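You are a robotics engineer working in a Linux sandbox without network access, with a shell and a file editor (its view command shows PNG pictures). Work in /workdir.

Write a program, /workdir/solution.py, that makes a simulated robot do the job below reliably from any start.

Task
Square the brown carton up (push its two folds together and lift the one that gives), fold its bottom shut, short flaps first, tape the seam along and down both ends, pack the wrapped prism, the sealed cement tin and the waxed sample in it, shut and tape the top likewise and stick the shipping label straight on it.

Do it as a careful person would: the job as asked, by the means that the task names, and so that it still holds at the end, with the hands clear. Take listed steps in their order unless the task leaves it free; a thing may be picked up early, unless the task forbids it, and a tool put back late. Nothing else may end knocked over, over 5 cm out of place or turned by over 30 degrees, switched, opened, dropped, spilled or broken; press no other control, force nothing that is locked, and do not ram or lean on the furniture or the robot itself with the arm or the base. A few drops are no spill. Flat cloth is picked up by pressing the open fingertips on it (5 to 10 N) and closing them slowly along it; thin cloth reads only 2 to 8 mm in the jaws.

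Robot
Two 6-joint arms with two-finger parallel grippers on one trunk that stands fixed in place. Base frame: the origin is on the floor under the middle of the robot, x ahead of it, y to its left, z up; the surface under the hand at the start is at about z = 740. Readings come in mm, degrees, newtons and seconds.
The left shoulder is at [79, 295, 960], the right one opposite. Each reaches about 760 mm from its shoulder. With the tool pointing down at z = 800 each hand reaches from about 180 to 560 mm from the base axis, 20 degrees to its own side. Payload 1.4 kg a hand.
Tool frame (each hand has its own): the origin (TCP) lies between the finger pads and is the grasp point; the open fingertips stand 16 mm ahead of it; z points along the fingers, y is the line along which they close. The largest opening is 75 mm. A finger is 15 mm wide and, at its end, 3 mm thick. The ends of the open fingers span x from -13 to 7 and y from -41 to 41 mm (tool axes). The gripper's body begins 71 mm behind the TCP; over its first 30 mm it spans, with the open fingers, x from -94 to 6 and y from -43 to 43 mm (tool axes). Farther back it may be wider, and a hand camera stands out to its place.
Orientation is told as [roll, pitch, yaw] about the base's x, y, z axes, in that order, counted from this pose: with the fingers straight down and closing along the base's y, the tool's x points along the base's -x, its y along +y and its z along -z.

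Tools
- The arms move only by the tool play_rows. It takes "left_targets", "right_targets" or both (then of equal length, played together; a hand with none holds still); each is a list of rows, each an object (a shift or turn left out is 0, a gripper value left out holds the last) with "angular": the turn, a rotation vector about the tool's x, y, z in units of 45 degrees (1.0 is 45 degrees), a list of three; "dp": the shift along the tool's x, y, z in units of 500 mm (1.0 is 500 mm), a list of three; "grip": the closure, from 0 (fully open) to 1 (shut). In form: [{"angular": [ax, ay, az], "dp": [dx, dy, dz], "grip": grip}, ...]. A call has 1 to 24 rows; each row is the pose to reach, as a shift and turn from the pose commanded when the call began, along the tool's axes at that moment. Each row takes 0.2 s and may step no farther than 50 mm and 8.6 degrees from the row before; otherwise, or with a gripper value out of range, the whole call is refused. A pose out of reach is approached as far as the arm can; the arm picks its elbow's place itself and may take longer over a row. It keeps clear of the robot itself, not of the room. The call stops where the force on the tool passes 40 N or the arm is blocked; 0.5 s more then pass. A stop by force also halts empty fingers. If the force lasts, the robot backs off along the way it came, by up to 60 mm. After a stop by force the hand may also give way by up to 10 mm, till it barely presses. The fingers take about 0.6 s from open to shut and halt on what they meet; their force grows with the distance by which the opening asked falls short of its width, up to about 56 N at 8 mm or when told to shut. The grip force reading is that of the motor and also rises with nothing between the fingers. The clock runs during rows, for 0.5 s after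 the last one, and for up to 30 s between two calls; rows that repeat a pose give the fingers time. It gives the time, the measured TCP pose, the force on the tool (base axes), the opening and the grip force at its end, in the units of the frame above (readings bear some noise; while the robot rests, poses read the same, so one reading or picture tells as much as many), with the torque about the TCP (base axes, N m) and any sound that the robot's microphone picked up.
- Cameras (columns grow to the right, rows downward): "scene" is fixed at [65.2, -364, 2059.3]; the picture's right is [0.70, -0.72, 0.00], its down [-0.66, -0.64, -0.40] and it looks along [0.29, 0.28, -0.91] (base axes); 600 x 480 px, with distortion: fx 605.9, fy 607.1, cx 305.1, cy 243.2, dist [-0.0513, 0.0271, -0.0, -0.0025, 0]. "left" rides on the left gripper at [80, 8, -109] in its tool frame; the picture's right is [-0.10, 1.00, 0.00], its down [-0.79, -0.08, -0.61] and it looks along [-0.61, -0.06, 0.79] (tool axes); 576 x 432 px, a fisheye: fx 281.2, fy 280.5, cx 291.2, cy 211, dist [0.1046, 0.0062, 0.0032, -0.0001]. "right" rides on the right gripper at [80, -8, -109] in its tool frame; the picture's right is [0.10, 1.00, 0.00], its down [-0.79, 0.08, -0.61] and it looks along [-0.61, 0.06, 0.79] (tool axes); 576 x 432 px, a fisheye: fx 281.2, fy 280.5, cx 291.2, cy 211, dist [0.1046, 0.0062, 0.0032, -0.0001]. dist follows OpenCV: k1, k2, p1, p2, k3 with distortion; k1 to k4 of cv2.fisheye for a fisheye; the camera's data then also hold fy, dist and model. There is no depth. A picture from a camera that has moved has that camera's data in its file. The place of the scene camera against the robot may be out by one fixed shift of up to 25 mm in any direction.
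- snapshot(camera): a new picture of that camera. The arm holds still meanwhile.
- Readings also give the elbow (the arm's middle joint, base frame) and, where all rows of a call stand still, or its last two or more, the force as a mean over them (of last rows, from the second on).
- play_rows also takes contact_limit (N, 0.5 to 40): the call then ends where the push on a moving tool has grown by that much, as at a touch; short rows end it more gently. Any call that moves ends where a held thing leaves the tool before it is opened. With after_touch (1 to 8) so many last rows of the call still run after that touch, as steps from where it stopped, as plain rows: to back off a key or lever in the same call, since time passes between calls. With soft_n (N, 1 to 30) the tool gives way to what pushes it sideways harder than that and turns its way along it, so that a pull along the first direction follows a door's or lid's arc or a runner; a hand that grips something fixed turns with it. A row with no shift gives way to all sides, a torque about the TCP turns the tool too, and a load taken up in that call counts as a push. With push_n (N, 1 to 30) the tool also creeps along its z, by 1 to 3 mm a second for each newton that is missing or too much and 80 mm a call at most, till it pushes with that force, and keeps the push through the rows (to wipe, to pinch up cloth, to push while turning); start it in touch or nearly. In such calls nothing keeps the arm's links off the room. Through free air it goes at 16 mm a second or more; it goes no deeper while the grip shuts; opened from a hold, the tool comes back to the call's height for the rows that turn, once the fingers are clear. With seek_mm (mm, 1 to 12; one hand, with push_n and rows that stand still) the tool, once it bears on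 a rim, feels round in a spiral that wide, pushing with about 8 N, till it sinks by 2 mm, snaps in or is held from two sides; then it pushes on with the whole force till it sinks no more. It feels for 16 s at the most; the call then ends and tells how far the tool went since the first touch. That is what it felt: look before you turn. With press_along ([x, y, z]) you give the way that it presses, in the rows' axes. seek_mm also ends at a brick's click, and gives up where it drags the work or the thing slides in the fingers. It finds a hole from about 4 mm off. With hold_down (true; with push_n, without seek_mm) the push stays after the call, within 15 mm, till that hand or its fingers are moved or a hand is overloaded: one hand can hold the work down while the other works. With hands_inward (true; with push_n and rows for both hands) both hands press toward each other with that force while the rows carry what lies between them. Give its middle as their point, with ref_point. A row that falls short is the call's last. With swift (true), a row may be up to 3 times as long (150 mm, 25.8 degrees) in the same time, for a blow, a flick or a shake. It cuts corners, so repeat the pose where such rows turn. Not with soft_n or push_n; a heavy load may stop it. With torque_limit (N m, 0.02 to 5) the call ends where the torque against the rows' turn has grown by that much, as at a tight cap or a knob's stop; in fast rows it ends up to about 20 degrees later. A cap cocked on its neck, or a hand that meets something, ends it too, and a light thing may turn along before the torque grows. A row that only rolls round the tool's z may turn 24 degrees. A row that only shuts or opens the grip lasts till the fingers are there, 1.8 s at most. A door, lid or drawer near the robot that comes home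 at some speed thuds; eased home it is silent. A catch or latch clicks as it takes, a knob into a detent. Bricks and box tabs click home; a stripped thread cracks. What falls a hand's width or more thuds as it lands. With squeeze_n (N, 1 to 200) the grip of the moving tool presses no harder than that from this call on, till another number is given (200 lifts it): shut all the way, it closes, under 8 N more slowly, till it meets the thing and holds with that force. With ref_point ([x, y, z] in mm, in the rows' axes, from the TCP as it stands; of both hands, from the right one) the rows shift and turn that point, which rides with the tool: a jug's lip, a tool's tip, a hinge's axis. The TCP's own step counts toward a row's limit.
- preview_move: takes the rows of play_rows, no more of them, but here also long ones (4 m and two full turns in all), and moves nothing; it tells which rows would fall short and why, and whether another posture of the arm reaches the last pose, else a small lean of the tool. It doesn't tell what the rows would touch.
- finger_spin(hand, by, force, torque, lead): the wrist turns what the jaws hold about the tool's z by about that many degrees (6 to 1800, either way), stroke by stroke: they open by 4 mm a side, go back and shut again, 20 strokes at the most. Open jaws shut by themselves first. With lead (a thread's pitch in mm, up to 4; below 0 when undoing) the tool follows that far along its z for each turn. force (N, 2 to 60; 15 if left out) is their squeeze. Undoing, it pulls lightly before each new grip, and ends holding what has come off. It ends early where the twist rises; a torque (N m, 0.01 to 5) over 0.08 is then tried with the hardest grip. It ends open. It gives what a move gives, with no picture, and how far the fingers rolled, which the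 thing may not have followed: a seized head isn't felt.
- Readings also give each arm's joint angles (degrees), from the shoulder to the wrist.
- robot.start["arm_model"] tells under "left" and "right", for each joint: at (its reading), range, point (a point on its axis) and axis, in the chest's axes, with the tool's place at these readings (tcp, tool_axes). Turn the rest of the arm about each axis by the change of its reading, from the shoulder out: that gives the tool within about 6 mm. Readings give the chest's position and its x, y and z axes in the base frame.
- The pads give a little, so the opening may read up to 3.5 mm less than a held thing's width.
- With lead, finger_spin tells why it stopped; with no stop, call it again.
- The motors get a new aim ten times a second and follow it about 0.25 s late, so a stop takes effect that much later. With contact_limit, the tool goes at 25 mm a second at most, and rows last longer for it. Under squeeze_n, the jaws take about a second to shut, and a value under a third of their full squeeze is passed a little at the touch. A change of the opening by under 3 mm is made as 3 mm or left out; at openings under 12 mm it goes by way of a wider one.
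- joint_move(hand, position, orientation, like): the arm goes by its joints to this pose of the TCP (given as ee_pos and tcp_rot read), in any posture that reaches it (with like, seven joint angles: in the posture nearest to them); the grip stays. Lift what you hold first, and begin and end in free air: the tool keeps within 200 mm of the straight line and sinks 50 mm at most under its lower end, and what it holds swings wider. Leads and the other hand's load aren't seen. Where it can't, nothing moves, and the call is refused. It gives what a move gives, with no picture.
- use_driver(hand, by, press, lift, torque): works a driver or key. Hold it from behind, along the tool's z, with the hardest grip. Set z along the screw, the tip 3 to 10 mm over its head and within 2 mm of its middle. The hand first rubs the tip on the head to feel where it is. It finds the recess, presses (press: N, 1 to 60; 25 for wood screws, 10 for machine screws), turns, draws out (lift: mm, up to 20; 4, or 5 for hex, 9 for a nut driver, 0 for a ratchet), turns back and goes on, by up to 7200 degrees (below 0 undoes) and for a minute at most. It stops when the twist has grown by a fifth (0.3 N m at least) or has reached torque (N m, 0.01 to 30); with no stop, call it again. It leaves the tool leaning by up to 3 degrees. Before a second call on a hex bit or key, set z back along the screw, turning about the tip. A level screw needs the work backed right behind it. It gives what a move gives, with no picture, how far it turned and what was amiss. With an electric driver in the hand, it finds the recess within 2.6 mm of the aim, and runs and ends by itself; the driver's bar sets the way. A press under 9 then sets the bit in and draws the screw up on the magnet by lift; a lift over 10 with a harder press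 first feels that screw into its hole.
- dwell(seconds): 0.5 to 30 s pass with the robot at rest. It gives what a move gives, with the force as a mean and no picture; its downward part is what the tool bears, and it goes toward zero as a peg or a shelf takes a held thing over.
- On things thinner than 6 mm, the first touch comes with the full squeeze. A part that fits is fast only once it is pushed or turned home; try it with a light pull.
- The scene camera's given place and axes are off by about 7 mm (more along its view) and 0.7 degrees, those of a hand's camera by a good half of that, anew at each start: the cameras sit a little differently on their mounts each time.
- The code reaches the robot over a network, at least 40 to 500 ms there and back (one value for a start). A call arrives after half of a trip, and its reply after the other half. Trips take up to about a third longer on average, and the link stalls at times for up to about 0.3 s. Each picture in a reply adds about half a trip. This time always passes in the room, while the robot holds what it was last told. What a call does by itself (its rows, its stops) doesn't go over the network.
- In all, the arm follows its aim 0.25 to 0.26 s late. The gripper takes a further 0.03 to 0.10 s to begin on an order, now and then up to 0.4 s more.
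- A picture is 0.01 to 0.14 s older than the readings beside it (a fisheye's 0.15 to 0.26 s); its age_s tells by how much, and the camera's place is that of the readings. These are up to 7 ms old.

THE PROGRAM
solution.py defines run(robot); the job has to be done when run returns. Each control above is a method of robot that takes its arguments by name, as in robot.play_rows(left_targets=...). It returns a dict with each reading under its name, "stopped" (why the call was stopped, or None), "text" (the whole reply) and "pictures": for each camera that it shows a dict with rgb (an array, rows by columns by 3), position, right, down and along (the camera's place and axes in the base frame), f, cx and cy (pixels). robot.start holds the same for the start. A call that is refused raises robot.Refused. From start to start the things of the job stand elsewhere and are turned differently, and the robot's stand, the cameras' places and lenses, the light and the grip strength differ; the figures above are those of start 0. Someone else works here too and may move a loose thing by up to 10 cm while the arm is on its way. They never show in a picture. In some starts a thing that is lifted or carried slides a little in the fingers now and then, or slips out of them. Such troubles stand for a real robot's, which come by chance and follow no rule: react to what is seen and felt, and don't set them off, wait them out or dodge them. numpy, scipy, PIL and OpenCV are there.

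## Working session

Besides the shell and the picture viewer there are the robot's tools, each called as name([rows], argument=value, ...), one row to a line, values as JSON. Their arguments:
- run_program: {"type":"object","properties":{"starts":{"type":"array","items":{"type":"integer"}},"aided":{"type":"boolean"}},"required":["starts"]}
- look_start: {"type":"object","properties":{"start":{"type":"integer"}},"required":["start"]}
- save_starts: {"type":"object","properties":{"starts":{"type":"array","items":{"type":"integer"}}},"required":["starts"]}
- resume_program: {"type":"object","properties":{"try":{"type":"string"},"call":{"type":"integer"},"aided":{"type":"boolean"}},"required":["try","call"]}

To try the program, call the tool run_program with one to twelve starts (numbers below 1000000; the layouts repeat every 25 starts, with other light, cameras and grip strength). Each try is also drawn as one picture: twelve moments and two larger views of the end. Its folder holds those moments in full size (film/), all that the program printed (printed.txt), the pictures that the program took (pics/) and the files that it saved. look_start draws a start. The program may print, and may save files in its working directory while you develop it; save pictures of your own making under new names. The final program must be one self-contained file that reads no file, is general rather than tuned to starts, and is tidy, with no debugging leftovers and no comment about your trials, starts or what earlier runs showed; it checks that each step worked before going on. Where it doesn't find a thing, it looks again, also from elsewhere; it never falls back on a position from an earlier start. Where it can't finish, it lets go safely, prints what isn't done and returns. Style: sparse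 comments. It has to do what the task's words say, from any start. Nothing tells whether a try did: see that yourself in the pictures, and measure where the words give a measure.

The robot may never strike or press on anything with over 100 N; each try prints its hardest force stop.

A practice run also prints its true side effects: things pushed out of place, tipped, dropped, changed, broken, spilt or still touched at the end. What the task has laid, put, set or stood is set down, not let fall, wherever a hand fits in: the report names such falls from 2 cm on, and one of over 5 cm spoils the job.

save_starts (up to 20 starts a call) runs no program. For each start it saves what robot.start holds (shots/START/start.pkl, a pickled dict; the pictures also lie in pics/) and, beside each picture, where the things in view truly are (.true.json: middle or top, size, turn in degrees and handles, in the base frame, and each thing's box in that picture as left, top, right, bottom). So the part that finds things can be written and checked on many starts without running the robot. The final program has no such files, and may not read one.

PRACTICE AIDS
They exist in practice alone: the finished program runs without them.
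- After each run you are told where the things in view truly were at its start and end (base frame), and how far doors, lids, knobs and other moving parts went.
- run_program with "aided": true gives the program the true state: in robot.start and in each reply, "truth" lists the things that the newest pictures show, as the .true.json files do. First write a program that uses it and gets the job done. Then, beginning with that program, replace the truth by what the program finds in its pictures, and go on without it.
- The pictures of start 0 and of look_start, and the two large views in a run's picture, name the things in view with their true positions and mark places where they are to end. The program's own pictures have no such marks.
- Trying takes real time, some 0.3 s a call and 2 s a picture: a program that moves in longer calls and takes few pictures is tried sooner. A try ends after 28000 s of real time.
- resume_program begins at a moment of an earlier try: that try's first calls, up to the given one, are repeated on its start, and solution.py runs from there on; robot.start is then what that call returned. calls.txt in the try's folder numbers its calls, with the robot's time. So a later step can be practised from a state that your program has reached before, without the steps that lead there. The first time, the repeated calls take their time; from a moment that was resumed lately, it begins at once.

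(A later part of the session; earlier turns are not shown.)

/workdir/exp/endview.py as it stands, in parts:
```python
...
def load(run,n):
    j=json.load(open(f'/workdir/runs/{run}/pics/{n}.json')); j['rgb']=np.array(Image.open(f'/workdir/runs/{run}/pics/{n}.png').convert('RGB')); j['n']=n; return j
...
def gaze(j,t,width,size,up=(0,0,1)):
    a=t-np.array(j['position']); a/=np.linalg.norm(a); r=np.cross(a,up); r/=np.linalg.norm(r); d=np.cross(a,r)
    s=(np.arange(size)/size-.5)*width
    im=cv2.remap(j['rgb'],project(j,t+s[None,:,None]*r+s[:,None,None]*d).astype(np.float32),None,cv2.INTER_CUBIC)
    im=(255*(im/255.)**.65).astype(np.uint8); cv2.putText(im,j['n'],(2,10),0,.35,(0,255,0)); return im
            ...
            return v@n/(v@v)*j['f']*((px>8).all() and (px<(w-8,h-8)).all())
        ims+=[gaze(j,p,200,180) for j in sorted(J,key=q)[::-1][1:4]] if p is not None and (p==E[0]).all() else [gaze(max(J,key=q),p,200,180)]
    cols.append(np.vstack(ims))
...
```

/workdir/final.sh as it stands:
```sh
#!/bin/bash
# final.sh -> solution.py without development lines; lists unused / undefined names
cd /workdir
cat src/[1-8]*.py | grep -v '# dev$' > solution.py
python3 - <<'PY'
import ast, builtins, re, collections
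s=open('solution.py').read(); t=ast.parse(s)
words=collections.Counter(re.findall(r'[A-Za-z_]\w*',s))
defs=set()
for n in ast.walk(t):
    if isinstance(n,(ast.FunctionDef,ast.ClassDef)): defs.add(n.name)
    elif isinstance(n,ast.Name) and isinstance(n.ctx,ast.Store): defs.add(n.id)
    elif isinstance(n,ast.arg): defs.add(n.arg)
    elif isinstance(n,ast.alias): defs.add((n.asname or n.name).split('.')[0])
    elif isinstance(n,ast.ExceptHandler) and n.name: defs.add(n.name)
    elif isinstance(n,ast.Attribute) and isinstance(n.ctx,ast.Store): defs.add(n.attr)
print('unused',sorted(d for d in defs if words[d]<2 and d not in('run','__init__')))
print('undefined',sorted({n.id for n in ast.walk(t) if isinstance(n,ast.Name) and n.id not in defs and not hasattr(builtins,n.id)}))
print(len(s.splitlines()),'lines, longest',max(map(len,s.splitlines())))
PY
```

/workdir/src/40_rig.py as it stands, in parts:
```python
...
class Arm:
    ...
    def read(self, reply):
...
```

```bash
cd /workdir && grep -n "^def clamp_flat" -A30 src/60_square.py | cut -d- -f2- | awk '/^def push_folds/{exit} {print}'; grep -h "   clamp" runs/12[6-9]*/log.txt runs/1[34]*/log.txt | paste - - | awk '{print $10,$12,"F",$14,$16,"|",$27,$29,"F",$31,$33}' | sort -k7 -n | sed -n '1,3p;20,22p' ; grep -h "   clamp" runs/12[6-9]*/log.txt runs/1[34]*/log.txt | awk '$12>8{print $12}' | sort -n | tr '\n' ' '; sed -n 79,83p runs/141_start122/calls.txt | tr '\n' ';'
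```

```text
47:def clamp_flat(rig, C, opening):
    """Slides a fingertip of each hand over the table against the folds, pushes hard, and lifts the right one."""
    most = min(34, 28 + 3 * rig.carton.tries)
    rig.carton.tries += 1
    keys = [(0, 11, 0, 0, 4, 0, 4), (2, 11, 0, 0, 4, 0, 4), (10, 0, 0, 16, 3, 16, 2), (14, 0, 0, 16, 3, 16, 2),
            (17, 0, 0, 14, 15, 16, 0), (25, 0, 22, 0.65 * most, 15, most, -1)]
    steps = np.column_stack([np.interp(range(28), [key[0] for key in keys], column) for column in np.transpose(keys)[1:]])
    left, right, higher = rig.arm["left"], rig.arm["right"], 0.0
    for part in (steps[:14], steps[14:]):
        rig.run({"left": [stop_at(C, -110 - off, higher) for off in part[:, 0]],
                 "right": [prod(C, "right", 260 + off, opening / 2 + 3 + lift, 30, opening) for off, lift in part[:, :2]]},
                push={h: [-SIDE[h] * C[:3, 0] * inward - UP * down for inward, down in part[:, k:k + 2]] for h, k in zip(HANDS, (2, 4))}, rest=0)
        log("   clamp", *[f"{ints((a.now - a.goal)[:3, 3] @ C[:3, :3])} F {ints(a.force @ C[:3, :3])} |" for a in (left, right)])  # dev
        require(left.miss < 25, "the left hand has missed its fold")
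        higher = np.clip((left.now - left.goal)[2, 3], 0, 8)
    corner = math.degrees(math.asin(np.clip((apply(right.now, TIP)[2] - TABLE) / WIDTH, 0.2, 0.8)))
    way = between(right.goal, rising(C, corner, opening), 14)
    rig.run({"right": way}, push={"right": list(np.linspace(-C[:3, 0] * most, raising_force(C, corner), len(way) + 1)[1:])}, rest=0)
    return corner


def diagonal(corner):
    return math.hypot(LENGTH + WIDTH * cosd(corner), WIDTH * sind(corner))


def raising_force(C, corner, newtons=None):
    """A push from the rising fold toward the other one; unless given, as hard as it takes to raise it."""
    newtons = np.interp(corner, (12, 20, 35, 60, 90), (20, 15, 11, 8, 6)) if newtons is None else newtons
    return -unit(C[:3, 0] * (LENGTH + WIDTH * cosd(corner)) + UP * WIDTH * sind(corner)) * newtons


-10 -1 F 16 0 | -94 98 F 19 11
-12 -1 F 16 0 | -67 80 F 22 10
-9 1 F 17 1 | -57 75 F 23 10
-6 1 F 16 0 | -17 22 F 25 5
-5 2 F 15 0 | -16 21 F 26 4
-5 2 F 15 1 | -15 18 F 25 4
14 18 19 20 21 22 29 30 32 34 34 36 39 39 41 42 42 44 47 48 48 53 54 56 57 63 73 75 80 98 79 162.6 s play_rows;80 166.1 s play_rows;81 169.6 s play_rows;82 170.6 s play_rows;83 171.5 s joint_move;
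```

```bash
cd /workdir && ./final.sh && cp solution.py final_candidate_3.py
```

```text
unused []
undefined []
2934 lines, longest 152
```

run_program(starts=[123,124,125,126,127])

```text
start 123: the program ran to its end; ended at 1304 s after 554 calls; force stops 0; side effects: none; picture: runs/142_start123/film.png
truly, at the start (base frame, mm): brown carton middle [448.0, -73.0, 742.0], turned -79.0 degrees; wrapped prism middle [404.0, 266.0, 760.0], turned -106.0 degrees; brown carton inside top [404.0, -82.0, 818.0], turned -79.0 degrees; sealed cement tin middle [500.0, 125.0, 760.0], turned 125.0 degrees; waxed sample middle [495.0, 237.0, 760.0], turned 56.0 degrees; shipping label middle [612.0, 160.0, 815.0], turned -103.0 degrees; brown carton left bottom flap middle [358.0, -55.0, 748.0], turned to 0.0 degrees (shut 90.0, open 0.0); brown carton front bottom flap middle [361.0, -91.0, 742.0], turned to 0.0 degrees (shut 90.0, open 0.0); brown carton left wall middle [441.0, -39.0, 748.0], turned to 2.0 degrees (shut 90.0, open 0.0); brown carton back bottom flap middle [390.0, -238.0, 751.0], turned to 0.0 degrees (shut 90.0, open 0.0); brown carton left top flap middle [524.0, -23.0, 748.0], turned to 0.0 degrees (shut 90.0, open 0.0); brown carton back wall middle [477.0, -221.0, 751.0], turned to 178.0 degrees (shut 90.0, open 0.0); brown carton front top flap middle [535.0, -56.0, 742.0], turned to 0.0 degrees (shut 90.0, open 0.0); brown carton back top flap middle [564.0, -203.0, 751.0], turned to 0.0 degrees (shut 90.0, open 0.0); label feeder middle [637.0, 154.0, 777.0], turned -103.0 degrees
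truly, at the end (base frame, mm): brown carton middle [484.0, -289.0, 792.0], turned 126.0 degrees; shipping label middle [521.0, -262.0, 845.0], turned -145.0 degrees; red tape gun middle [505.0, -493.0, 769.0], turned -17.0 degrees; brown carton front top flap middle [515.0, -266.0, 843.0], turned to 90.2 degrees (shut 90.0, open 0.0); brown carton left wall middle [612.0, -333.0, 792.0], turned to 89.3 degrees (shut 90.0, open 0.0); brown carton left top flap middle [589.0, -302.0, 839.0], turned to 89.9 degrees (shut 90.0, open 0.0); brown carton back top flap middle [576.0, -219.0, 843.0], turned to 90.2 degrees (shut 90.0, open 0.0); brown carton right top flap middle [503.0, -183.0, 839.0], turned to 89.9 degrees (shut 90.0, open 0.0); brown carton right wall middle [480.0, -152.0, 792.0], turned to 89.3 degrees (shut 90.0, open 0.0); brown carton back wall middle [607.0, -197.0, 792.0], turned to 90.7 degrees (shut 90.0, open 0.0)
truly, parts that move: brown carton left bottom flap turns from 90 (shut) to 0 (open) degrees: 0 at the start, 0 to 140.3 on the way, 89.7 at the end; brown carton front bottom flap turns from 90 (shut) to 0 (open) degrees: 0 at the start, -0.2 to 90.3 on the way, 90 at the end; brown carton left wall turns from 90 (shut) to 0 (open) degrees: 2 at the start, 2 to 135 on the way, 89.3 at the end; brown carton back bottom flap turns from 90 (shut) to 0 (open) degrees: 0 at the start, -2 to 90.3 on the way, 90 at the end; brown carton left top flap turns from 90 (shut) to 0 (open) degrees: 0 at the start, -0.6 to 124.2 on the way, 89.9 at the end; brown carton back wall turns from 90 (shut) to 0 (open) degrees: 178 at the start, 45 to 178 on the way, 90.7 at the end; brown carton front top flap turns from 90 (shut) to 0 (open) degrees: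 0 at the start, -1.5 to 90.3 on the way, 90.2 at the end; brown carton back top flap turns from 90 (shut) to 0 (open) degrees: 0 at the start, -1 to 90.3 on the way, 90.2 at the end
setback: stopped in row 7 (left hand): the held thing left the tool; the commanded pose is now the measured one
done

start 124: the program ran to its end; ended at 1408 s after 573 calls; force stops 0; side effects: none; picture: runs/142_start124/film.png
truly, at the start (base frame, mm): brown carton middle [453.0, -167.0, 742.0], turned -107.0 degrees; wrapped prism middle [335.0, 222.0, 760.0], turned -103.0 degrees; brown carton inside top [411.0, -154.0, 818.0], turned -107.0 degrees; sealed cement tin middle [310.0, -31.0, 760.0], turned 157.0 degrees; waxed sample middle [431.0, 244.0, 760.0], turned 161.0 degrees; shipping label middle [544.0, 104.0, 815.0], turned -102.0 degrees; brown carton front bottom flap middle [368.0, -141.0, 742.0], turned to 0.0 degrees (shut 90.0, open 0.0); brown carton left bottom flap middle [383.0, -108.0, 748.0], turned to 0.0 degrees (shut 90.0, open 0.0); brown carton left wall middle [464.0, -134.0, 748.0], turned to 2.0 degrees (shut 90.0, open 0.0); brown carton back bottom flap middle [324.0, -284.0, 751.0], turned to 0.0 degrees (shut 90.0, open 0.0); brown carton back wall middle [408.0, -310.0, 751.0], turned to 178.0 degrees (shut 90.0, open 0.0); brown carton left top flap middle [545.0, -159.0, 748.0], turned to 0.0 degrees (shut 90.0, open 0.0); brown carton front top flap middle [538.0, -194.0, 742.0], turned to 0.0 degrees (shut 90.0, open 0.0); brown carton back top flap middle [493.0, -337.0, 751.0], turned to 0.0 degrees (shut 90.0, open 0.0); label feeder middle [569.0, 99.0, 777.0], turned -102.0 degrees; red tape gun middle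 [480.0, -522.0, 769.0], turned 4.0 degrees
truly, at the end (base frame, mm): brown carton middle [453.0, -289.0, 792.0], turned 120.0 degrees; shipping label middle [498.0, -259.0, 845.0], turned -150.0 degrees; red tape gun middle [481.0, -525.0, 769.0], turned 5.0 degrees; brown carton left wall middle [576.0, -346.0, 792.0], turned to 89.6 degrees (shut 90.0, open 0.0); brown carton left top flap middle [556.0, -313.0, 839.0], turned to 89.9 degrees (shut 90.0, open 0.0); brown carton front top flap middle [486.0, -270.0, 843.0], turned to 90.2 degrees (shut 90.0, open 0.0); brown carton back top flap middle [552.0, -230.0, 843.0], turned to 90.2 degrees (shut 90.0, open 0.0); brown carton right top flap middle [482.0, -186.0, 839.0], turned to 89.9 degrees (shut 90.0, open 0.0); brown carton back wall middle [585.0, -211.0, 792.0], turned to 90.4 degrees (shut 90.0, open 0.0); brown carton right wall middle [463.0, -153.0, 792.0], turned to 89.6 degrees (shut 90.0, open 0.0)
truly, parts that move: brown carton front bottom flap turns from 90 (shut) to 0 (open) degrees: 0 at the start, -0.4 to 90.3 on the way, 90 at the end; brown carton left bottom flap turns from 90 (shut) to 0 (open) degrees: 0 at the start, -0.3 to 141 on the way, 89.7 at the end; brown carton left wall turns from 90 (shut) to 0 (open) degrees: 2 at the start, 2 to 135 on the way, 89.6 at the end; brown carton back bottom flap turns from 90 (shut) to 0 (open) degrees: 0 at the start, -3.9 to 90.3 on the way, 90 at the end; brown carton back wall turns from 90 (shut) to 0 (open) degrees: 178 at the start, 45 to 178 on the way, 90.4 at the end; brown carton left top flap turns from 90 (shut) to 0 (open) degrees: 0 at the start, 0 to 125.5 on the way, 89.9 at the end; brown carton front top flap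 turns from 90 (shut) to 0 (open) degrees: 0 at the start, -1.7 to 90.3 on the way, 90.2 at the end; brown carton back top flap turns from 90 (shut) to 0 (open) degrees: 0 at the start, -1.1 to 90.3 on the way, 90.2 at the end
setback: the right hand has slipped off the fold
done

start 125: the program ran to its end; ended at 1320 s after 559 calls; force stops 0; side effects: none; picture: runs/142_start125/film.png
truly, at the start (base frame, mm): brown carton middle [457.0, -84.0, 742.0], turned -80.0 degrees; wrapped prism middle [268.0, 143.0, 760.0], turned -57.0 degrees; brown carton inside top [414.0, -92.0, 818.0], turned -80.0 degrees; sealed cement tin middle [394.0, 126.0, 760.0], turned 29.0 degrees; waxed sample middle [397.0, 215.0, 760.0], turned 58.0 degrees; shipping label middle [517.0, 155.0, 815.0], turned -80.0 degrees; brown carton left bottom flap middle [368.0, -64.0, 748.0], turned to 0.0 degrees (shut 90.0, open 0.0); brown carton front bottom flap middle [370.0, -99.0, 742.0], turned to 0.0 degrees (shut 90.0, open 0.0); brown carton left wall middle [451.0, -49.0, 748.0], turned to 2.0 degrees (shut 90.0, open 0.0); brown carton back bottom flap middle [396.0, -247.0, 751.0], turned to 0.0 degrees (shut 90.0, open 0.0); label feeder middle [542.0, 160.0, 777.0], turned -80.0 degrees; brown carton back wall middle [484.0, -232.0, 751.0], turned to 178.0 degrees (shut 90.0, open 0.0); brown carton left top flap middle [535.0, -35.0, 748.0], turned to 0.0 degrees (shut 90.0, open 0.0); brown carton front top flap middle [545.0, -68.0, 742.0], turned to 0.0 degrees (shut 90.0, open 0.0); brown carton back top flap middle [571.0, -216.0, 751.0], turned to 0.0 degrees (shut 90.0, open 0.0)
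truly, at the end (base frame, mm): brown carton middle [432.0, -254.0, 792.0], turned 105.0 degrees; shipping label middle [530.0, -230.0, 845.0], turned -163.0 degrees; red tape gun middle [533.0, -469.0, 769.0], turned 20.0 degrees; brown carton left wall middle [535.0, -341.0, 792.0], turned to 89.7 degrees (shut 90.0, open 0.0); brown carton left top flap middle [525.0, -305.0, 839.0], turned to 89.9 degrees (shut 90.0, open 0.0); brown carton front top flap middle [469.0, -244.0, 843.0], turned to 90.2 degrees (shut 90.0, open 0.0); brown carton back top flap middle [543.0, -223.0, 843.0], turned to 90.3 degrees (shut 90.0, open 0.0); brown carton back wall middle [580.0, -213.0, 792.0], turned to 90.3 degrees (shut 90.0, open 0.0); brown carton right top flap middle [487.0, -162.0, 839.0], turned to 89.9 degrees (shut 90.0, open 0.0); brown carton right wall middle [476.0, -126.0, 792.0], turned to 89.7 degrees (shut 90.0, open 0.0); label feeder middle [542.0, 160.0, 777.0], turned -80.0 degrees
truly, parts that move: brown carton left bottom flap turns from 90 (shut) to 0 (open) degrees: 0 at the start, 0 to 139.4 on the way, 89.7 at the end; brown carton front bottom flap turns from 90 (shut) to 0 (open) degrees: 0 at the start, -0.2 to 90.3 on the way, 90 at the end; brown carton left wall turns from 90 (shut) to 0 (open) degrees: 2 at the start, 2 to 135 on the way, 89.7 at the end; brown carton back bottom flap turns from 90 (shut) to 0 (open) degrees: 0 at the start, -2.2 to 90.3 on the way, 90 at the end; brown carton back wall turns from 90 (shut) to 0 (open) degrees: 178 at the start, 45 to 178 on the way, 90.3 at the end; brown carton left top flap turns from 90 (shut) to 0 (open) degrees: 0 at the start, 0 to 120.2 on the way, 89.9 at the end; brown carton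 front top flap turns from 90 (shut) to 0 (open) degrees: 0 at the start, -2.9 to 90.3 on the way, 90.2 at the end; brown carton back top flap turns from 90 (shut) to 0 (open) degrees: 0 at the start, -1.3 to 90.3 on the way, 90.3 at the end
done

start 126: the program ran to its end; ended at 1362 s after 556 calls; force stops 0; side effects: none; picture: runs/142_start126/film.png
truly, at the start (base frame, mm): wrapped prism middle [388.0, 146.0, 760.0], turned -131.0 degrees; brown carton inside top [417.0, -170.0, 818.0], turned -128.0 degrees; sealed cement tin middle [510.0, 253.0, 760.0], turned -74.0 degrees; waxed sample middle [395.0, 23.0, 760.0], turned 71.0 degrees; shipping label middle [610.0, 38.0, 815.0], turned -104.0 degrees; brown carton front bottom flap middle [382.0, -143.0, 742.0], turned to 0.0 degrees (shut 90.0, open 0.0); brown carton left bottom flap middle [406.0, -118.0, 748.0], turned to 0.0 degrees (shut 90.0, open 0.0); brown carton back bottom flap middle [290.0, -262.0, 751.0], turned to 0.0 degrees (shut 90.0, open 0.0); brown carton left wall middle [474.0, -169.0, 748.0], turned to 2.0 degrees (shut 90.0, open 0.0); brown carton right bottom flap middle [272.0, -292.0, 744.0], turned to -0.0 degrees (shut 90.0, open 0.0); brown carton back wall middle [361.0, -316.0, 751.0], turned to 178.0 degrees (shut 90.0, open 0.0); brown carton left top flap middle [541.0, -221.0, 748.0], turned to 0.0 degrees (shut 90.0, open 0.0); brown carton front top flap middle [522.0, -251.0, 742.0], turned to 0.0 degrees (shut 90.0, open 0.0); brown carton back top flap middle [431.0, -370.0, 751.0], turned to 0.0 degrees (shut 90.0, open 0.0); label feeder middle [636.0, 32.0, 777.0], turned -104.0 degrees; red tape gun middle [449.0, -491.0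, 769.0], turned 6.0 degrees
truly, at the end (base frame, mm): brown carton middle [455.0, -281.0, 792.0], turned 116.0 degrees; shipping label middle [508.0, -253.0, 845.0], turned -151.0 degrees; red tape gun middle [450.0, -491.0, 769.0], turned 8.0 degrees; brown carton left wall middle [574.0, -347.0, 792.0], turned to 89.9 degrees (shut 90.0, open 0.0); brown carton left top flap middle [557.0, -312.0, 839.0], turned to 89.9 degrees (shut 90.0, open 0.0); brown carton front top flap middle [489.0, -264.0, 843.0], turned to 90.2 degrees (shut 90.0, open 0.0); brown carton back top flap middle [558.0, -229.0, 843.0], turned to 90.2 degrees (shut 90.0, open 0.0); brown carton right top flap middle [491.0, -180.0, 839.0], turned to 89.9 degrees (shut 90.0, open 0.0); brown carton back wall middle [593.0, -212.0, 792.0], turned to 90.1 degrees (shut 90.0, open 0.0); brown carton right wall middle [474.0, -146.0, 792.0], turned to 89.9 degrees (shut 90.0, open 0.0); carton leaflet middle [750.0, -323.0, 873.0], turned -97.0 degrees
truly, parts that move: brown carton front bottom flap turns from 90 (shut) to 0 (open) degrees: 0 at the start, 0 to 90.3 on the way, 90 at the end; brown carton left bottom flap turns from 90 (shut) to 0 (open) degrees: 0 at the start, 0 to 135.8 on the way, 89.7 at the end; brown carton back bottom flap turns from 90 (shut) to 0 (open) degrees: 0 at the start, -1.6 to 90.3 on the way, 90 at the end; brown carton left wall turns from 90 (shut) to 0 (open) degrees: 2 at the start, 2 to 135 on the way, 89.9 at the end; brown carton right bottom flap turns from 90 (shut) to 0 (open) degrees: -0 at the start, -0 to 134.5 on the way, 89.7 at the end; brown carton back wall turns from 90 (shut) to 0 (open) degrees: 178 at the start, 45 to 178 on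 the way, 90.1 at the end; brown carton left top flap turns from 90 (shut) to 0 (open) degrees: 0 at the start, -3.5 to 124.7 on the way, 89.9 at the end; brown carton front top flap turns from 90 (shut) to 0 (open) degrees: 0 at the start, -1.5 to 90.3 on the way, 90.2 at the end
done

start 127: the program ran to its end; ended at 1165 s after 563 calls; force stops 0; side effects: none; picture: runs/142_start127/film.png
truly, at the start (base frame, mm): brown carton middle [505.0, -133.0, 742.0], turned -105.0 degrees; wrapped prism middle [339.0, 186.0, 760.0], turned -64.0 degrees; brown carton inside top [462.0, -121.0, 818.0], turned -105.0 degrees; sealed cement tin middle [452.0, 117.0, 760.0], turned -133.0 degrees; waxed sample middle [478.0, 206.0, 760.0], turned 18.0 degrees; shipping label middle [616.0, 123.0, 815.0], turned -121.0 degrees; brown carton left bottom flap middle [432.0, -76.0, 748.0], turned to 0.0 degrees (shut 90.0, open 0.0); brown carton front bottom flap middle [419.0, -109.0, 742.0], turned to 0.0 degrees (shut 90.0, open 0.0); brown carton back bottom flap middle [380.0, -254.0, 751.0], turned to 0.0 degrees (shut 90.0, open 0.0); label feeder middle [638.0, 109.0, 777.0], turned -121.0 degrees; brown carton left wall middle [514.0, -99.0, 748.0], turned to 2.0 degrees (shut 90.0, open 0.0); brown carton back wall middle [465.0, -277.0, 751.0], turned to 178.0 degrees (shut 90.0, open 0.0); brown carton left top flap middle [596.0, -121.0, 748.0], turned to 0.0 degrees (shut 90.0, open 0.0); brown carton front top flap middle [591.0, -156.0, 742.0], turned to 0.0 degrees (shut 90.0, open 0.0)
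truly, at the end (base frame, mm): brown carton middle [436.0, -274.0, 792.0], turned 107.0 degrees; shipping label middle [531.0, -243.0, 845.0], turned -164.0 degrees; red tape gun middle [532.0, -534.0, 769.0], turned 31.0 degrees; brown carton left wall middle [542.0, -358.0, 792.0], turned to 89.1 degrees (shut 90.0, open 0.0); brown carton left top flap middle [530.0, -322.0, 839.0], turned to 90.0 degrees (shut 90.0, open 0.0); brown carton front top flap middle [473.0, -263.0, 843.0], turned to 90.2 degrees (shut 90.0, open 0.0); brown carton front bottom flap middle [473.0, -263.0, 742.0], turned to 90.0 degrees (shut 90.0, open 0.0); brown carton back top flap middle [547.0, -239.0, 843.0], turned to 90.3 degrees (shut 90.0, open 0.0); brown carton back wall middle [583.0, -228.0, 792.0], turned to 90.9 degrees (shut 90.0, open 0.0); brown carton right top flap middle [489.0, -180.0, 839.0], turned to 90.0 degrees (shut 90.0, open 0.0)
truly, parts that move: brown carton left bottom flap turns from 90 (shut) to 0 (open) degrees: 0 at the start, 0 to 142.6 on the way, 89.7 at the end; brown carton front bottom flap turns from 90 (shut) to 0 (open) degrees: 0 at the start, -0.6 to 90.3 on the way, 90 at the end; brown carton back bottom flap turns from 90 (shut) to 0 (open) degrees: 0 at the start, -1 to 90 on the way, 90 at the end; brown carton left wall turns from 90 (shut) to 0 (open) degrees: 2 at the start, 2 to 135 on the way, 89.1 at the end; brown carton back wall turns from 90 (shut) to 0 (open) degrees: 178 at the start, 45 to 178 on the way, 90.9 at the end; brown carton left top flap turns from 90 (shut) to 0 (open) degrees: 0 at the start, -4.8 to 124.8 on the way, 90 at the end; brown carton front top flap turns from 90 (shut) to 0 (open) degrees: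 0 at the start, -1.5 to 90.3 on the way, 90.2 at the end; brown carton back top flap turns from 90 (shut) to 0 (open) degrees: 0 at the start, -0.6 to 90.3 on the way, 90.3 at the end
done
```

```bash
cd /workdir; python3 - <<'EOF'
s=open('exp/endview.py').read()
s=s.replace("ims+=[gaze(j,p,200,180) for j in sorted(J,key=q)[::-1][1:4]] if p is not None and (p==E[0]).all() else [gaze(max(J,key=q),p,200,180)]","ims.append(gaze(max([j for k,j in enumerate(J[1:]) if 'scene' not in J[k]['n']],key=q),p,200,180))").replace("'N',19","'N',26")
open('exp/endview.py','w').write(s)
EOF
python3 exp/endview.py 142_start123:612,-333,480,-152 142_start124:576,-346,463,-153 142_start125:535,-341,476,-126 142_start126:574,-347,474,-146 142_start127:542,-358,477,-144; python3 -c "
import pickle
d=pickle.load(open('lay/23.pkl','rb')) if 0 else None
" ; grep -h "tape gun" runs/122_start23/log.txt | sed -n '1p;$p'
```

```text
    own 193 tape gun 0.79 (418 -488 -17) err 4 -1 0 0
   took tape gun 21.8
```

View /workdir/v/a.png

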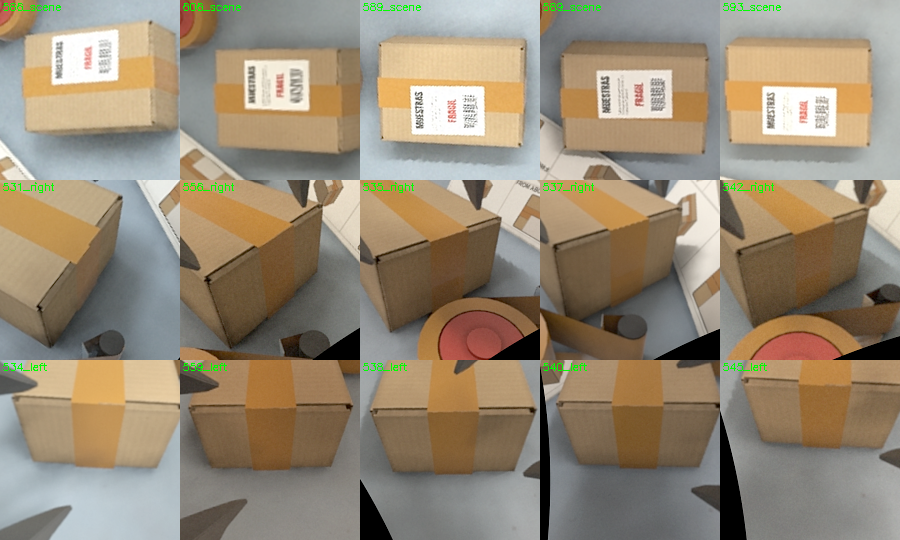

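```bash
cd /workdir; cmp solution.py final_candidate_3.py
```

```text
(no output)
```

run_program(starts=[128,129,130,131,132])

```text
start 128: the program ran to its end; ended at 1188 s after 574 calls; force stops 0; side effects: none; picture: runs/143_start128/film.png
truly, at the start (base frame, mm): brown carton middle [462.0, -30.0, 742.0], turned -95.0 degrees; wrapped prism middle [276.0, 168.0, 760.0], turned 108.0 degrees; brown carton inside top [418.0, -26.0, 818.0], turned -95.0 degrees; sealed cement tin middle [375.0, 173.0, 760.0], turned 152.0 degrees; waxed sample middle [329.0, 332.0, 760.0], turned 135.0 degrees; shipping label middle [459.0, 256.0, 815.0], turned -72.0 degrees; brown carton left bottom flap middle [381.0, 13.0, 748.0], turned to 0.0 degrees (shut 90.0, open 0.0); brown carton front bottom flap middle [373.0, -22.0, 742.0], turned to 0.0 degrees (shut 90.0, open 0.0); label feeder middle [484.0, 264.0, 777.0], turned -72.0 degrees; brown carton back bottom flap middle [359.0, -171.0, 751.0], turned to 0.0 degrees (shut 90.0, open 0.0); brown carton left wall middle [465.0, 5.0, 748.0], turned to 2.0 degrees (shut 90.0, open 0.0); brown carton back wall middle [448.0, -180.0, 751.0], turned to 178.0 degrees (shut 90.0, open 0.0); brown carton left top flap middle [550.0, -4.0, 748.0], turned to 0.0 degrees (shut 90.0, open 0.0); brown carton front top flap middle [550.0, -39.0, 742.0], turned to 0.0 degrees (shut 90.0, open 0.0); brown carton back top flap middle [536.0, -188.0, 751.0], turned to 0.0 degrees (shut 90.0, open 0.0)
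truly, at the end (base frame, mm): brown carton middle [433.0, -213.0, 792.0], turned 102.0 degrees; shipping label middle [486.0, -198.0, 845.0], turned -167.0 degrees; red tape gun middle [541.0, -412.0, 769.0], turned 19.0 degrees; brown carton left wall middle [530.0, -306.0, 792.0], turned to 89.0 degrees (shut 90.0, open 0.0); brown carton left top flap middle [522.0, -269.0, 839.0], turned to 89.9 degrees (shut 90.0, open 0.0); brown carton front top flap middle [470.0, -205.0, 843.0], turned to 90.3 degrees (shut 90.0, open 0.0); brown carton back top flap middle [545.0, -187.0, 843.0], turned to 90.2 degrees (shut 90.0, open 0.0); brown carton back wall middle [583.0, -180.0, 792.0], turned to 91.0 degrees (shut 90.0, open 0.0); label feeder middle [484.0, 264.0, 777.0], turned -72.0 degrees; brown carton right top flap middle [493.0, -124.0, 839.0], turned to 89.9 degrees (shut 90.0, open 0.0); brown carton right wall middle [485.0, -87.0, 792.0], turned to 89.0 degrees (shut 90.0, open 0.0)
truly, parts that move: brown carton left bottom flap turns from 90 (shut) to 0 (open) degrees: 0 at the start, -0.3 to 138.2 on the way, 89.7 at the end; brown carton front bottom flap turns from 90 (shut) to 0 (open) degrees: 0 at the start, -0.5 to 90.3 on the way, 90 at the end; brown carton back bottom flap turns from 90 (shut) to 0 (open) degrees: 0 at the start, -2.1 to 90.3 on the way, 90 at the end; brown carton left wall turns from 90 (shut) to 0 (open) degrees: 2 at the start, 2 to 135 on the way, 89 at the end; brown carton back wall turns from 90 (shut) to 0 (open) degrees: 178 at the start, 45 to 178 on the way, 91 at the end; brown carton left top flap turns from 90 (shut) to 0 (open) degrees: 0 at the start, 0 to 128.7 on the way, 89.9 at the end; brown carton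 front top flap turns from 90 (shut) to 0 (open) degrees: 0 at the start, -1.5 to 90.3 on the way, 90.3 at the end; brown carton back top flap turns from 90 (shut) to 0 (open) degrees: 0 at the start, -0.3 to 90.3 on the way, 90.2 at the end
setback: stopped in row 7 (left hand): the held thing left the tool; the commanded pose is now the measured one
done

start 129: the program ran to its end; ended at 1397 s after 632 calls; force stops 0; side effects: none; picture: runs/143_start129/film.png
truly, at the start (base frame, mm): wrapped prism middle [468.0, 92.0, 760.0], turned 172.0 degrees; brown carton inside top [456.0, -239.0, 818.0], turned -92.0 degrees; sealed cement tin middle [591.0, 3.0, 760.0], turned 30.0 degrees; waxed sample middle [447.0, 215.0, 760.0], turned -6.0 degrees; shipping label middle [725.0, -6.0, 815.0], turned -66.0 degrees; brown carton left bottom flap middle [417.0, -203.0, 748.0], turned to 0.0 degrees (shut 90.0, open 0.0); brown carton front bottom flap middle [412.0, -238.0, 742.0], turned to 0.0 degrees (shut 90.0, open 0.0); brown carton left wall middle [502.0, -206.0, 748.0], turned to 2.0 degrees (shut 90.0, open 0.0); brown carton back bottom flap middle [406.0, -388.0, 751.0], turned to 0.0 degrees (shut 90.0, open 0.0); brown carton right bottom flap middle [409.0, -423.0, 744.0], turned to -0.0 degrees (shut 90.0, open 0.0); brown carton back wall middle [495.0, -391.0, 751.0], turned to 178.0 degrees (shut 90.0, open 0.0); brown carton left top flap middle [587.0, -209.0, 748.0], turned to 0.0 degrees (shut 90.0, open 0.0); brown carton front top flap middle [589.0, -244.0, 742.0], turned to 0.0 degrees (shut 90.0, open 0.0); brown carton right wall middle [494.0, -426.0, 744.0], turned to 2.0 degrees (shut 90.0, open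 0.0); brown carton back top flap middle [584.0, -394.0, 751.0], turned to 0.0 degrees (shut 90.0, open 0.0); brown carton right top flap middle [578.0, -429.0, 744.0], turned to -0.0 degrees (shut 90.0, open 0.0)
truly, at the end (base frame, mm): brown carton middle [439.0, -308.0, 792.0], turned 125.0 degrees; brown carton inside top [502.0, -264.0, 748.0], turned 125.0 degrees; shipping label middle [487.0, -279.0, 845.0], turned -143.0 degrees; red tape gun middle [562.0, -630.0, 769.0], turned -5.0 degrees; brown carton left wall middle [566.0, -355.0, 792.0], turned to 89.8 degrees (shut 90.0, open 0.0); brown carton left top flap middle [544.0, -324.0, 839.0], turned to 89.9 degrees (shut 90.0, open 0.0); brown carton front top flap middle [470.0, -286.0, 843.0], turned to 90.3 degrees (shut 90.0, open 0.0); brown carton back top flap middle [534.0, -242.0, 843.0], turned to 90.2 degrees (shut 90.0, open 0.0); brown carton back wall middle [565.0, -220.0, 792.0], turned to 90.2 degrees (shut 90.0, open 0.0)
truly, parts that move: brown carton left bottom flap turns from 90 (shut) to 0 (open) degrees: 0 at the start, 0 to 129.7 on the way, 89.7 at the end; brown carton front bottom flap turns from 90 (shut) to 0 (open) degrees: 0 at the start, -0.2 to 90.3 on the way, 90 at the end; brown carton left wall turns from 90 (shut) to 0 (open) degrees: 2 at the start, 2 to 135 on the way, 89.8 at the end; brown carton back bottom flap turns from 90 (shut) to 0 (open) degrees: 0 at the start, -2.6 to 90.3 on the way, 90 at the end; brown carton right bottom flap turns from 90 (shut) to 0 (open) degrees: -0 at the start, -0 to 135.3 on the way, 89.7 at the end; brown carton back wall turns from 90 (shut) to 0 (open) degrees: 178 at the start, 45 to 178 on the way, 90.2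 at the end; brown carton left top flap turns from 90 (shut) to 0 (open) degrees: 0 at the start, -1.5 to 126.9 on the way, 89.9 at the end; brown carton front top flap turns from 90 (shut) to 0 (open) degrees: 0 at the start, -1.4 to 90.3 on the way, 90.3 at the end
setback: the right hand has slipped off the fold
done

start 130: the program ran to its end; ended at 1406 s after 623 calls; force stops 0; side effects: none; picture: runs/143_start130/film.png
truly, at the start (base frame, mm): brown carton middle [491.0, -299.0, 742.0], turned -88.0 degrees; wrapped prism middle [420.0, -4.0, 760.0], turned 77.0 degrees; brown carton inside top [446.0, -301.0, 818.0], turned -88.0 degrees; sealed cement tin middle [653.0, 60.0, 760.0], turned 56.0 degrees; waxed sample middle [522.0, -10.0, 760.0], turned 73.0 degrees; shipping label middle [639.0, -114.0, 815.0], turned -91.0 degrees; brown carton left bottom flap middle [405.0, -267.0, 748.0], turned to 0.0 degrees (shut 90.0, open 0.0); brown carton front bottom flap middle [402.0, -303.0, 742.0], turned to 0.0 degrees (shut 90.0, open 0.0); brown carton left wall middle [489.0, -264.0, 748.0], turned to 2.0 degrees (shut 90.0, open 0.0); brown carton back bottom flap middle [408.0, -452.0, 751.0], turned to 0.0 degrees (shut 90.0, open 0.0); brown carton left top flap middle [574.0, -261.0, 748.0], turned to 0.0 degrees (shut 90.0, open 0.0); brown carton front top flap middle [580.0, -296.0, 742.0], turned to 0.0 degrees (shut 90.0, open 0.0); brown carton back wall middle [497.0, -449.0, 751.0], turned to 178.0 degrees (shut 90.0, open 0.0); brown carton back top flap middle [585.0, -445.0, 751.0], turned to 0.0 degrees (shut 90.0, open 0.0); label feeder middle [665.0, -114.0, 777.0], turned -91.0 degrees
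truly, at the end (base frame, mm): brown carton middle [435.0, -322.0, 792.0], turned 117.0 degrees; shipping label middle [481.0, -302.0, 845.0], turned -152.0 degrees; red tape gun middle [450.0, -670.0, 769.0], turned 12.0 degrees; brown carton left wall middle [554.0, -385.0, 792.0], turned to 89.1 degrees (shut 90.0, open 0.0); brown carton left top flap middle [536.0, -351.0, 839.0], turned to 89.9 degrees (shut 90.0, open 0.0); brown carton front top flap middle [468.0, -305.0, 843.0], turned to 90.3 degrees (shut 90.0, open 0.0)
truly, parts that move: brown carton left bottom flap turns from 90 (shut) to 0 (open) degrees: 0 at the start, 0 to 134.4 on the way, 89.7 at the end; brown carton front bottom flap turns from 90 (shut) to 0 (open) degrees: 0 at the start, -0.4 to 90.3 on the way, 90 at the end; brown carton left wall turns from 90 (shut) to 0 (open) degrees: 2 at the start, 2 to 135 on the way, 89.1 at the end; brown carton back bottom flap turns from 90 (shut) to 0 (open) degrees: 0 at the start, -1.5 to 90.3 on the way, 90 at the end; brown carton left top flap turns from 90 (shut) to 0 (open) degrees: 0 at the start, 0 to 126.2 on the way, 89.9 at the end; brown carton front top flap turns from 90 (shut) to 0 (open) degrees: 0 at the start, -2.2 to 90.3 on the way, 90.3 at the end; brown carton back wall turns from 90 (shut) to 0 (open) degrees: 178 at the start, 45 to 178 on the way, 90.9 at the end; brown carton back top flap turns from 90 (shut) to 0 (open) degrees: 0 at the start, -0.5 to 90.3 on the way, 90.2 at the end
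done

start 131: the program ran to its end; ended at 1197 s after 573 calls; force stops 0; side effects: none; picture: runs/143_start131/film.png
truly, at the start (base frame, mm): brown carton middle [435.0, 46.0, 742.0], turned -89.0 degrees; wrapped prism middle [249.0, 324.0, 760.0], turned -54.0 degrees; brown carton inside top [391.0, 45.0, 818.0], turned -89.0 degrees; sealed cement tin middle [411.0, 239.0, 760.0], turned -78.0 degrees; waxed sample middle [366.0, 375.0, 760.0], turned -167.0 degrees; shipping label middle [483.0, 333.0, 815.0], turned -67.0 degrees; brown carton front bottom flap middle [346.0, 44.0, 742.0], turned to 0.0 degrees (shut 90.0, open 0.0); brown carton left bottom flap middle [350.0, 79.0, 748.0], turned to 0.0 degrees (shut 90.0, open 0.0); label feeder middle [507.0, 344.0, 777.0], turned -67.0 degrees; brown carton back bottom flap middle [349.0, -106.0, 751.0], turned to 0.0 degrees (shut 90.0, open 0.0); brown carton left wall middle [435.0, 81.0, 748.0], turned to 2.0 degrees (shut 90.0, open 0.0); brown carton back wall middle [438.0, -104.0, 751.0], turned to 178.0 degrees (shut 90.0, open 0.0); brown carton left top flap middle [520.0, 82.0, 748.0], turned to 0.0 degrees (shut 90.0, open 0.0); brown carton front top flap middle [524.0, 47.0, 742.0], turned to 0.0 degrees (shut 90.0, open 0.0); brown carton back top flap middle [527.0, -103.0, 751.0], turned to 0.0 degrees (shut 90.0, open 0.0)
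truly, at the end (base frame, mm): brown carton middle [478.0, -158.0, 792.0], turned 107.0 degrees; shipping label middle [532.0, -137.0, 845.0], turned -163.0 degrees; red tape gun middle [582.0, -359.0, 769.0], turned 47.0 degrees; brown carton left wall middle [583.0, -243.0, 792.0], turned to 89.2 degrees (shut 90.0, open 0.0); brown carton left top flap middle [572.0, -206.0, 839.0], turned to 89.9 degrees (shut 90.0, open 0.0); brown carton front top flap middle [514.0, -147.0, 843.0], turned to 90.1 degrees (shut 90.0, open 0.0); brown carton front bottom flap middle [514.0, -147.0, 742.0], turned to 90.0 degrees (shut 90.0, open 0.0); label feeder middle [507.0, 344.0, 777.0], turned -67.0 degrees; brown carton back top flap middle [588.0, -123.0, 843.0], turned to 90.2 degrees (shut 90.0, open 0.0); brown carton back wall middle [624.0, -113.0, 792.0], turned to 90.8 degrees (shut 90.0, open 0.0); brown carton right top flap middle [530.0, -65.0, 839.0], turned to 89.9 degrees (shut 90.0, open 0.0); brown carton right wall middle [519.0, -28.0, 792.0], turned to 89.2 degrees (shut 90.0, open 0.0)
truly, parts that move: brown carton front bottom flap turns from 90 (shut) to 0 (open) degrees: 0 at the start, -0.5 to 90.3 on the way, 90 at the end; brown carton left bottom flap turns from 90 (shut) to 0 (open) degrees: 0 at the start, -0.6 to 138.8 on the way, 89.7 at the end; brown carton back bottom flap turns from 90 (shut) to 0 (open) degrees: 0 at the start, -1.4 to 90.3 on the way, 90 at the end; brown carton left wall turns from 90 (shut) to 0 (open) degrees: 2 at the start, 2 to 135 on the way, 89.2 at the end; brown carton back wall turns from 90 (shut) to 0 (open) degrees: 178 at the start, 45 to 178 on the way, 90.8 at the end; brown carton left top flap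 turns from 90 (shut) to 0 (open) degrees: 0 at the start, -0.8 to 125.8 on the way, 89.9 at the end; brown carton front top flap turns from 90 (shut) to 0 (open) degrees: 0 at the start, -1.5 to 90.2 on the way, 90.1 at the end; brown carton back top flap turns from 90 (shut) to 0 (open) degrees: 0 at the start, -1 to 90.3 on the way, 90.2 at the end
setback: the right hand has slipped off the fold
done

start 132: the program ran to its end; ended at 1095 s after 441 calls; force stops 0; side effects: none; picture: runs/143_start132/film.png
truly, at the start (base frame, mm): brown carton middle [396.0, -43.0, 742.0], turned -73.0 degrees; wrapped prism middle [316.0, 188.0, 760.0], turned -83.0 degrees; brown carton inside top [353.0, -57.0, 818.0], turned -73.0 degrees; sealed cement tin middle [451.0, 141.0, 760.0], turned -149.0 degrees; waxed sample middle [404.0, 287.0, 760.0], turned 32.0 degrees; shipping label middle [584.0, 165.0, 815.0], turned -100.0 degrees; brown carton left bottom flap middle [304.0, -35.0, 748.0], turned to 0.0 degrees (shut 90.0, open 0.0); brown carton front bottom flap middle [311.0, -70.0, 742.0], turned to 0.0 degrees (shut 90.0, open 0.0); brown carton left wall middle [385.0, -10.0, 748.0], turned to 2.0 degrees (shut 90.0, open 0.0); brown carton back bottom flap middle [355.0, -213.0, 751.0], turned to 0.0 degrees (shut 90.0, open 0.0); brown carton left top flap middle [466.0, 15.0, 748.0], turned to 0.0 degrees (shut 90.0, open 0.0); brown carton back wall middle [440.0, -187.0, 751.0], turned to 178.0 degrees (shut 90.0, open 0.0); brown carton front top flap middle [480.0, -17.0, 742.0], turned to 0.0 degrees (shut 90.0, open 0.0); brown carton back top flap middle [525.0, -160.0, 751.0], turned to 0.0 degrees (shut 90.0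, open 0.0); label feeder middle [610.0, 161.0, 777.0], turned -100.0 degrees
truly, at the end (base frame, mm): brown carton middle [482.0, -158.0, 792.0], turned 152.0 degrees; wrapped prism middle [316.0, 188.0, 760.0], turned -83.0 degrees; brown carton inside top [518.0, -90.0, 748.0], turned 152.0 degrees; sealed cement tin middle [451.0, 141.0, 760.0], turned -149.0 degrees; waxed sample middle [404.0, 287.0, 760.0], turned 32.0 degrees; shipping label middle [583.0, 172.0, 815.0], turned -99.0 degrees; red tape gun middle [456.0, -472.0, 769.0], turned 48.0 degrees; brown carton front top flap middle [483.0, -157.0, 881.0], turned to 1.4 degrees (shut 90.0, open 0.0); label feeder middle [609.0, 168.0, 777.0], turned -99.0 degrees
truly, parts that move: brown carton left bottom flap turns from 90 (shut) to 0 (open) degrees: 0 at the start, -0.5 to 137.1 on the way, 89.8 at the end; brown carton front bottom flap turns from 90 (shut) to 0 (open) degrees: 0 at the start, -0.4 to 90.3 on the way, 90.1 at the end; brown carton left wall turns from 90 (shut) to 0 (open) degrees: 2 at the start, 2 to 135 on the way, 89.2 at the end; brown carton back bottom flap turns from 90 (shut) to 0 (open) degrees: 0 at the start, -3.2 to 90.3 on the way, 90 at the end; brown carton left top flap turns from 90 (shut) to 0 (open) degrees: 0 at the start, 0 to 4.7 on the way, 1.4 at the end; brown carton back wall turns from 90 (shut) to 0 (open) degrees: 178 at the start, 45 to 178 on the way, 90.8 at the end; brown carton front top flap turns from 90 (shut) to 0 (open) degrees: 0 at the start, -0.1 to 11.1 on the way, 1.4 at the end; brown carton back top flap turns from 90 (shut) to 0 (open) degrees: 0 at the start, 0 to 9.2 on the way, 1.4 at the end
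setback: the right hand has slipped off the fold
setback: the carton has not turned over
setback: the carton has not turned over
setback: the carton has not turned over
setback: the carton has not turned over
setback: the carton has not turned over
setback: the carton has not turned over
setback: the carton has not turned over
setback: the carton has not turned over
setback: the carton has not turned over
not done: turning the carton over, packing the prism, packing the tin, packing the sample, folding the short top flaps, folding the long top flaps, taping the top, sticking the label on, putting the tape gun back
```

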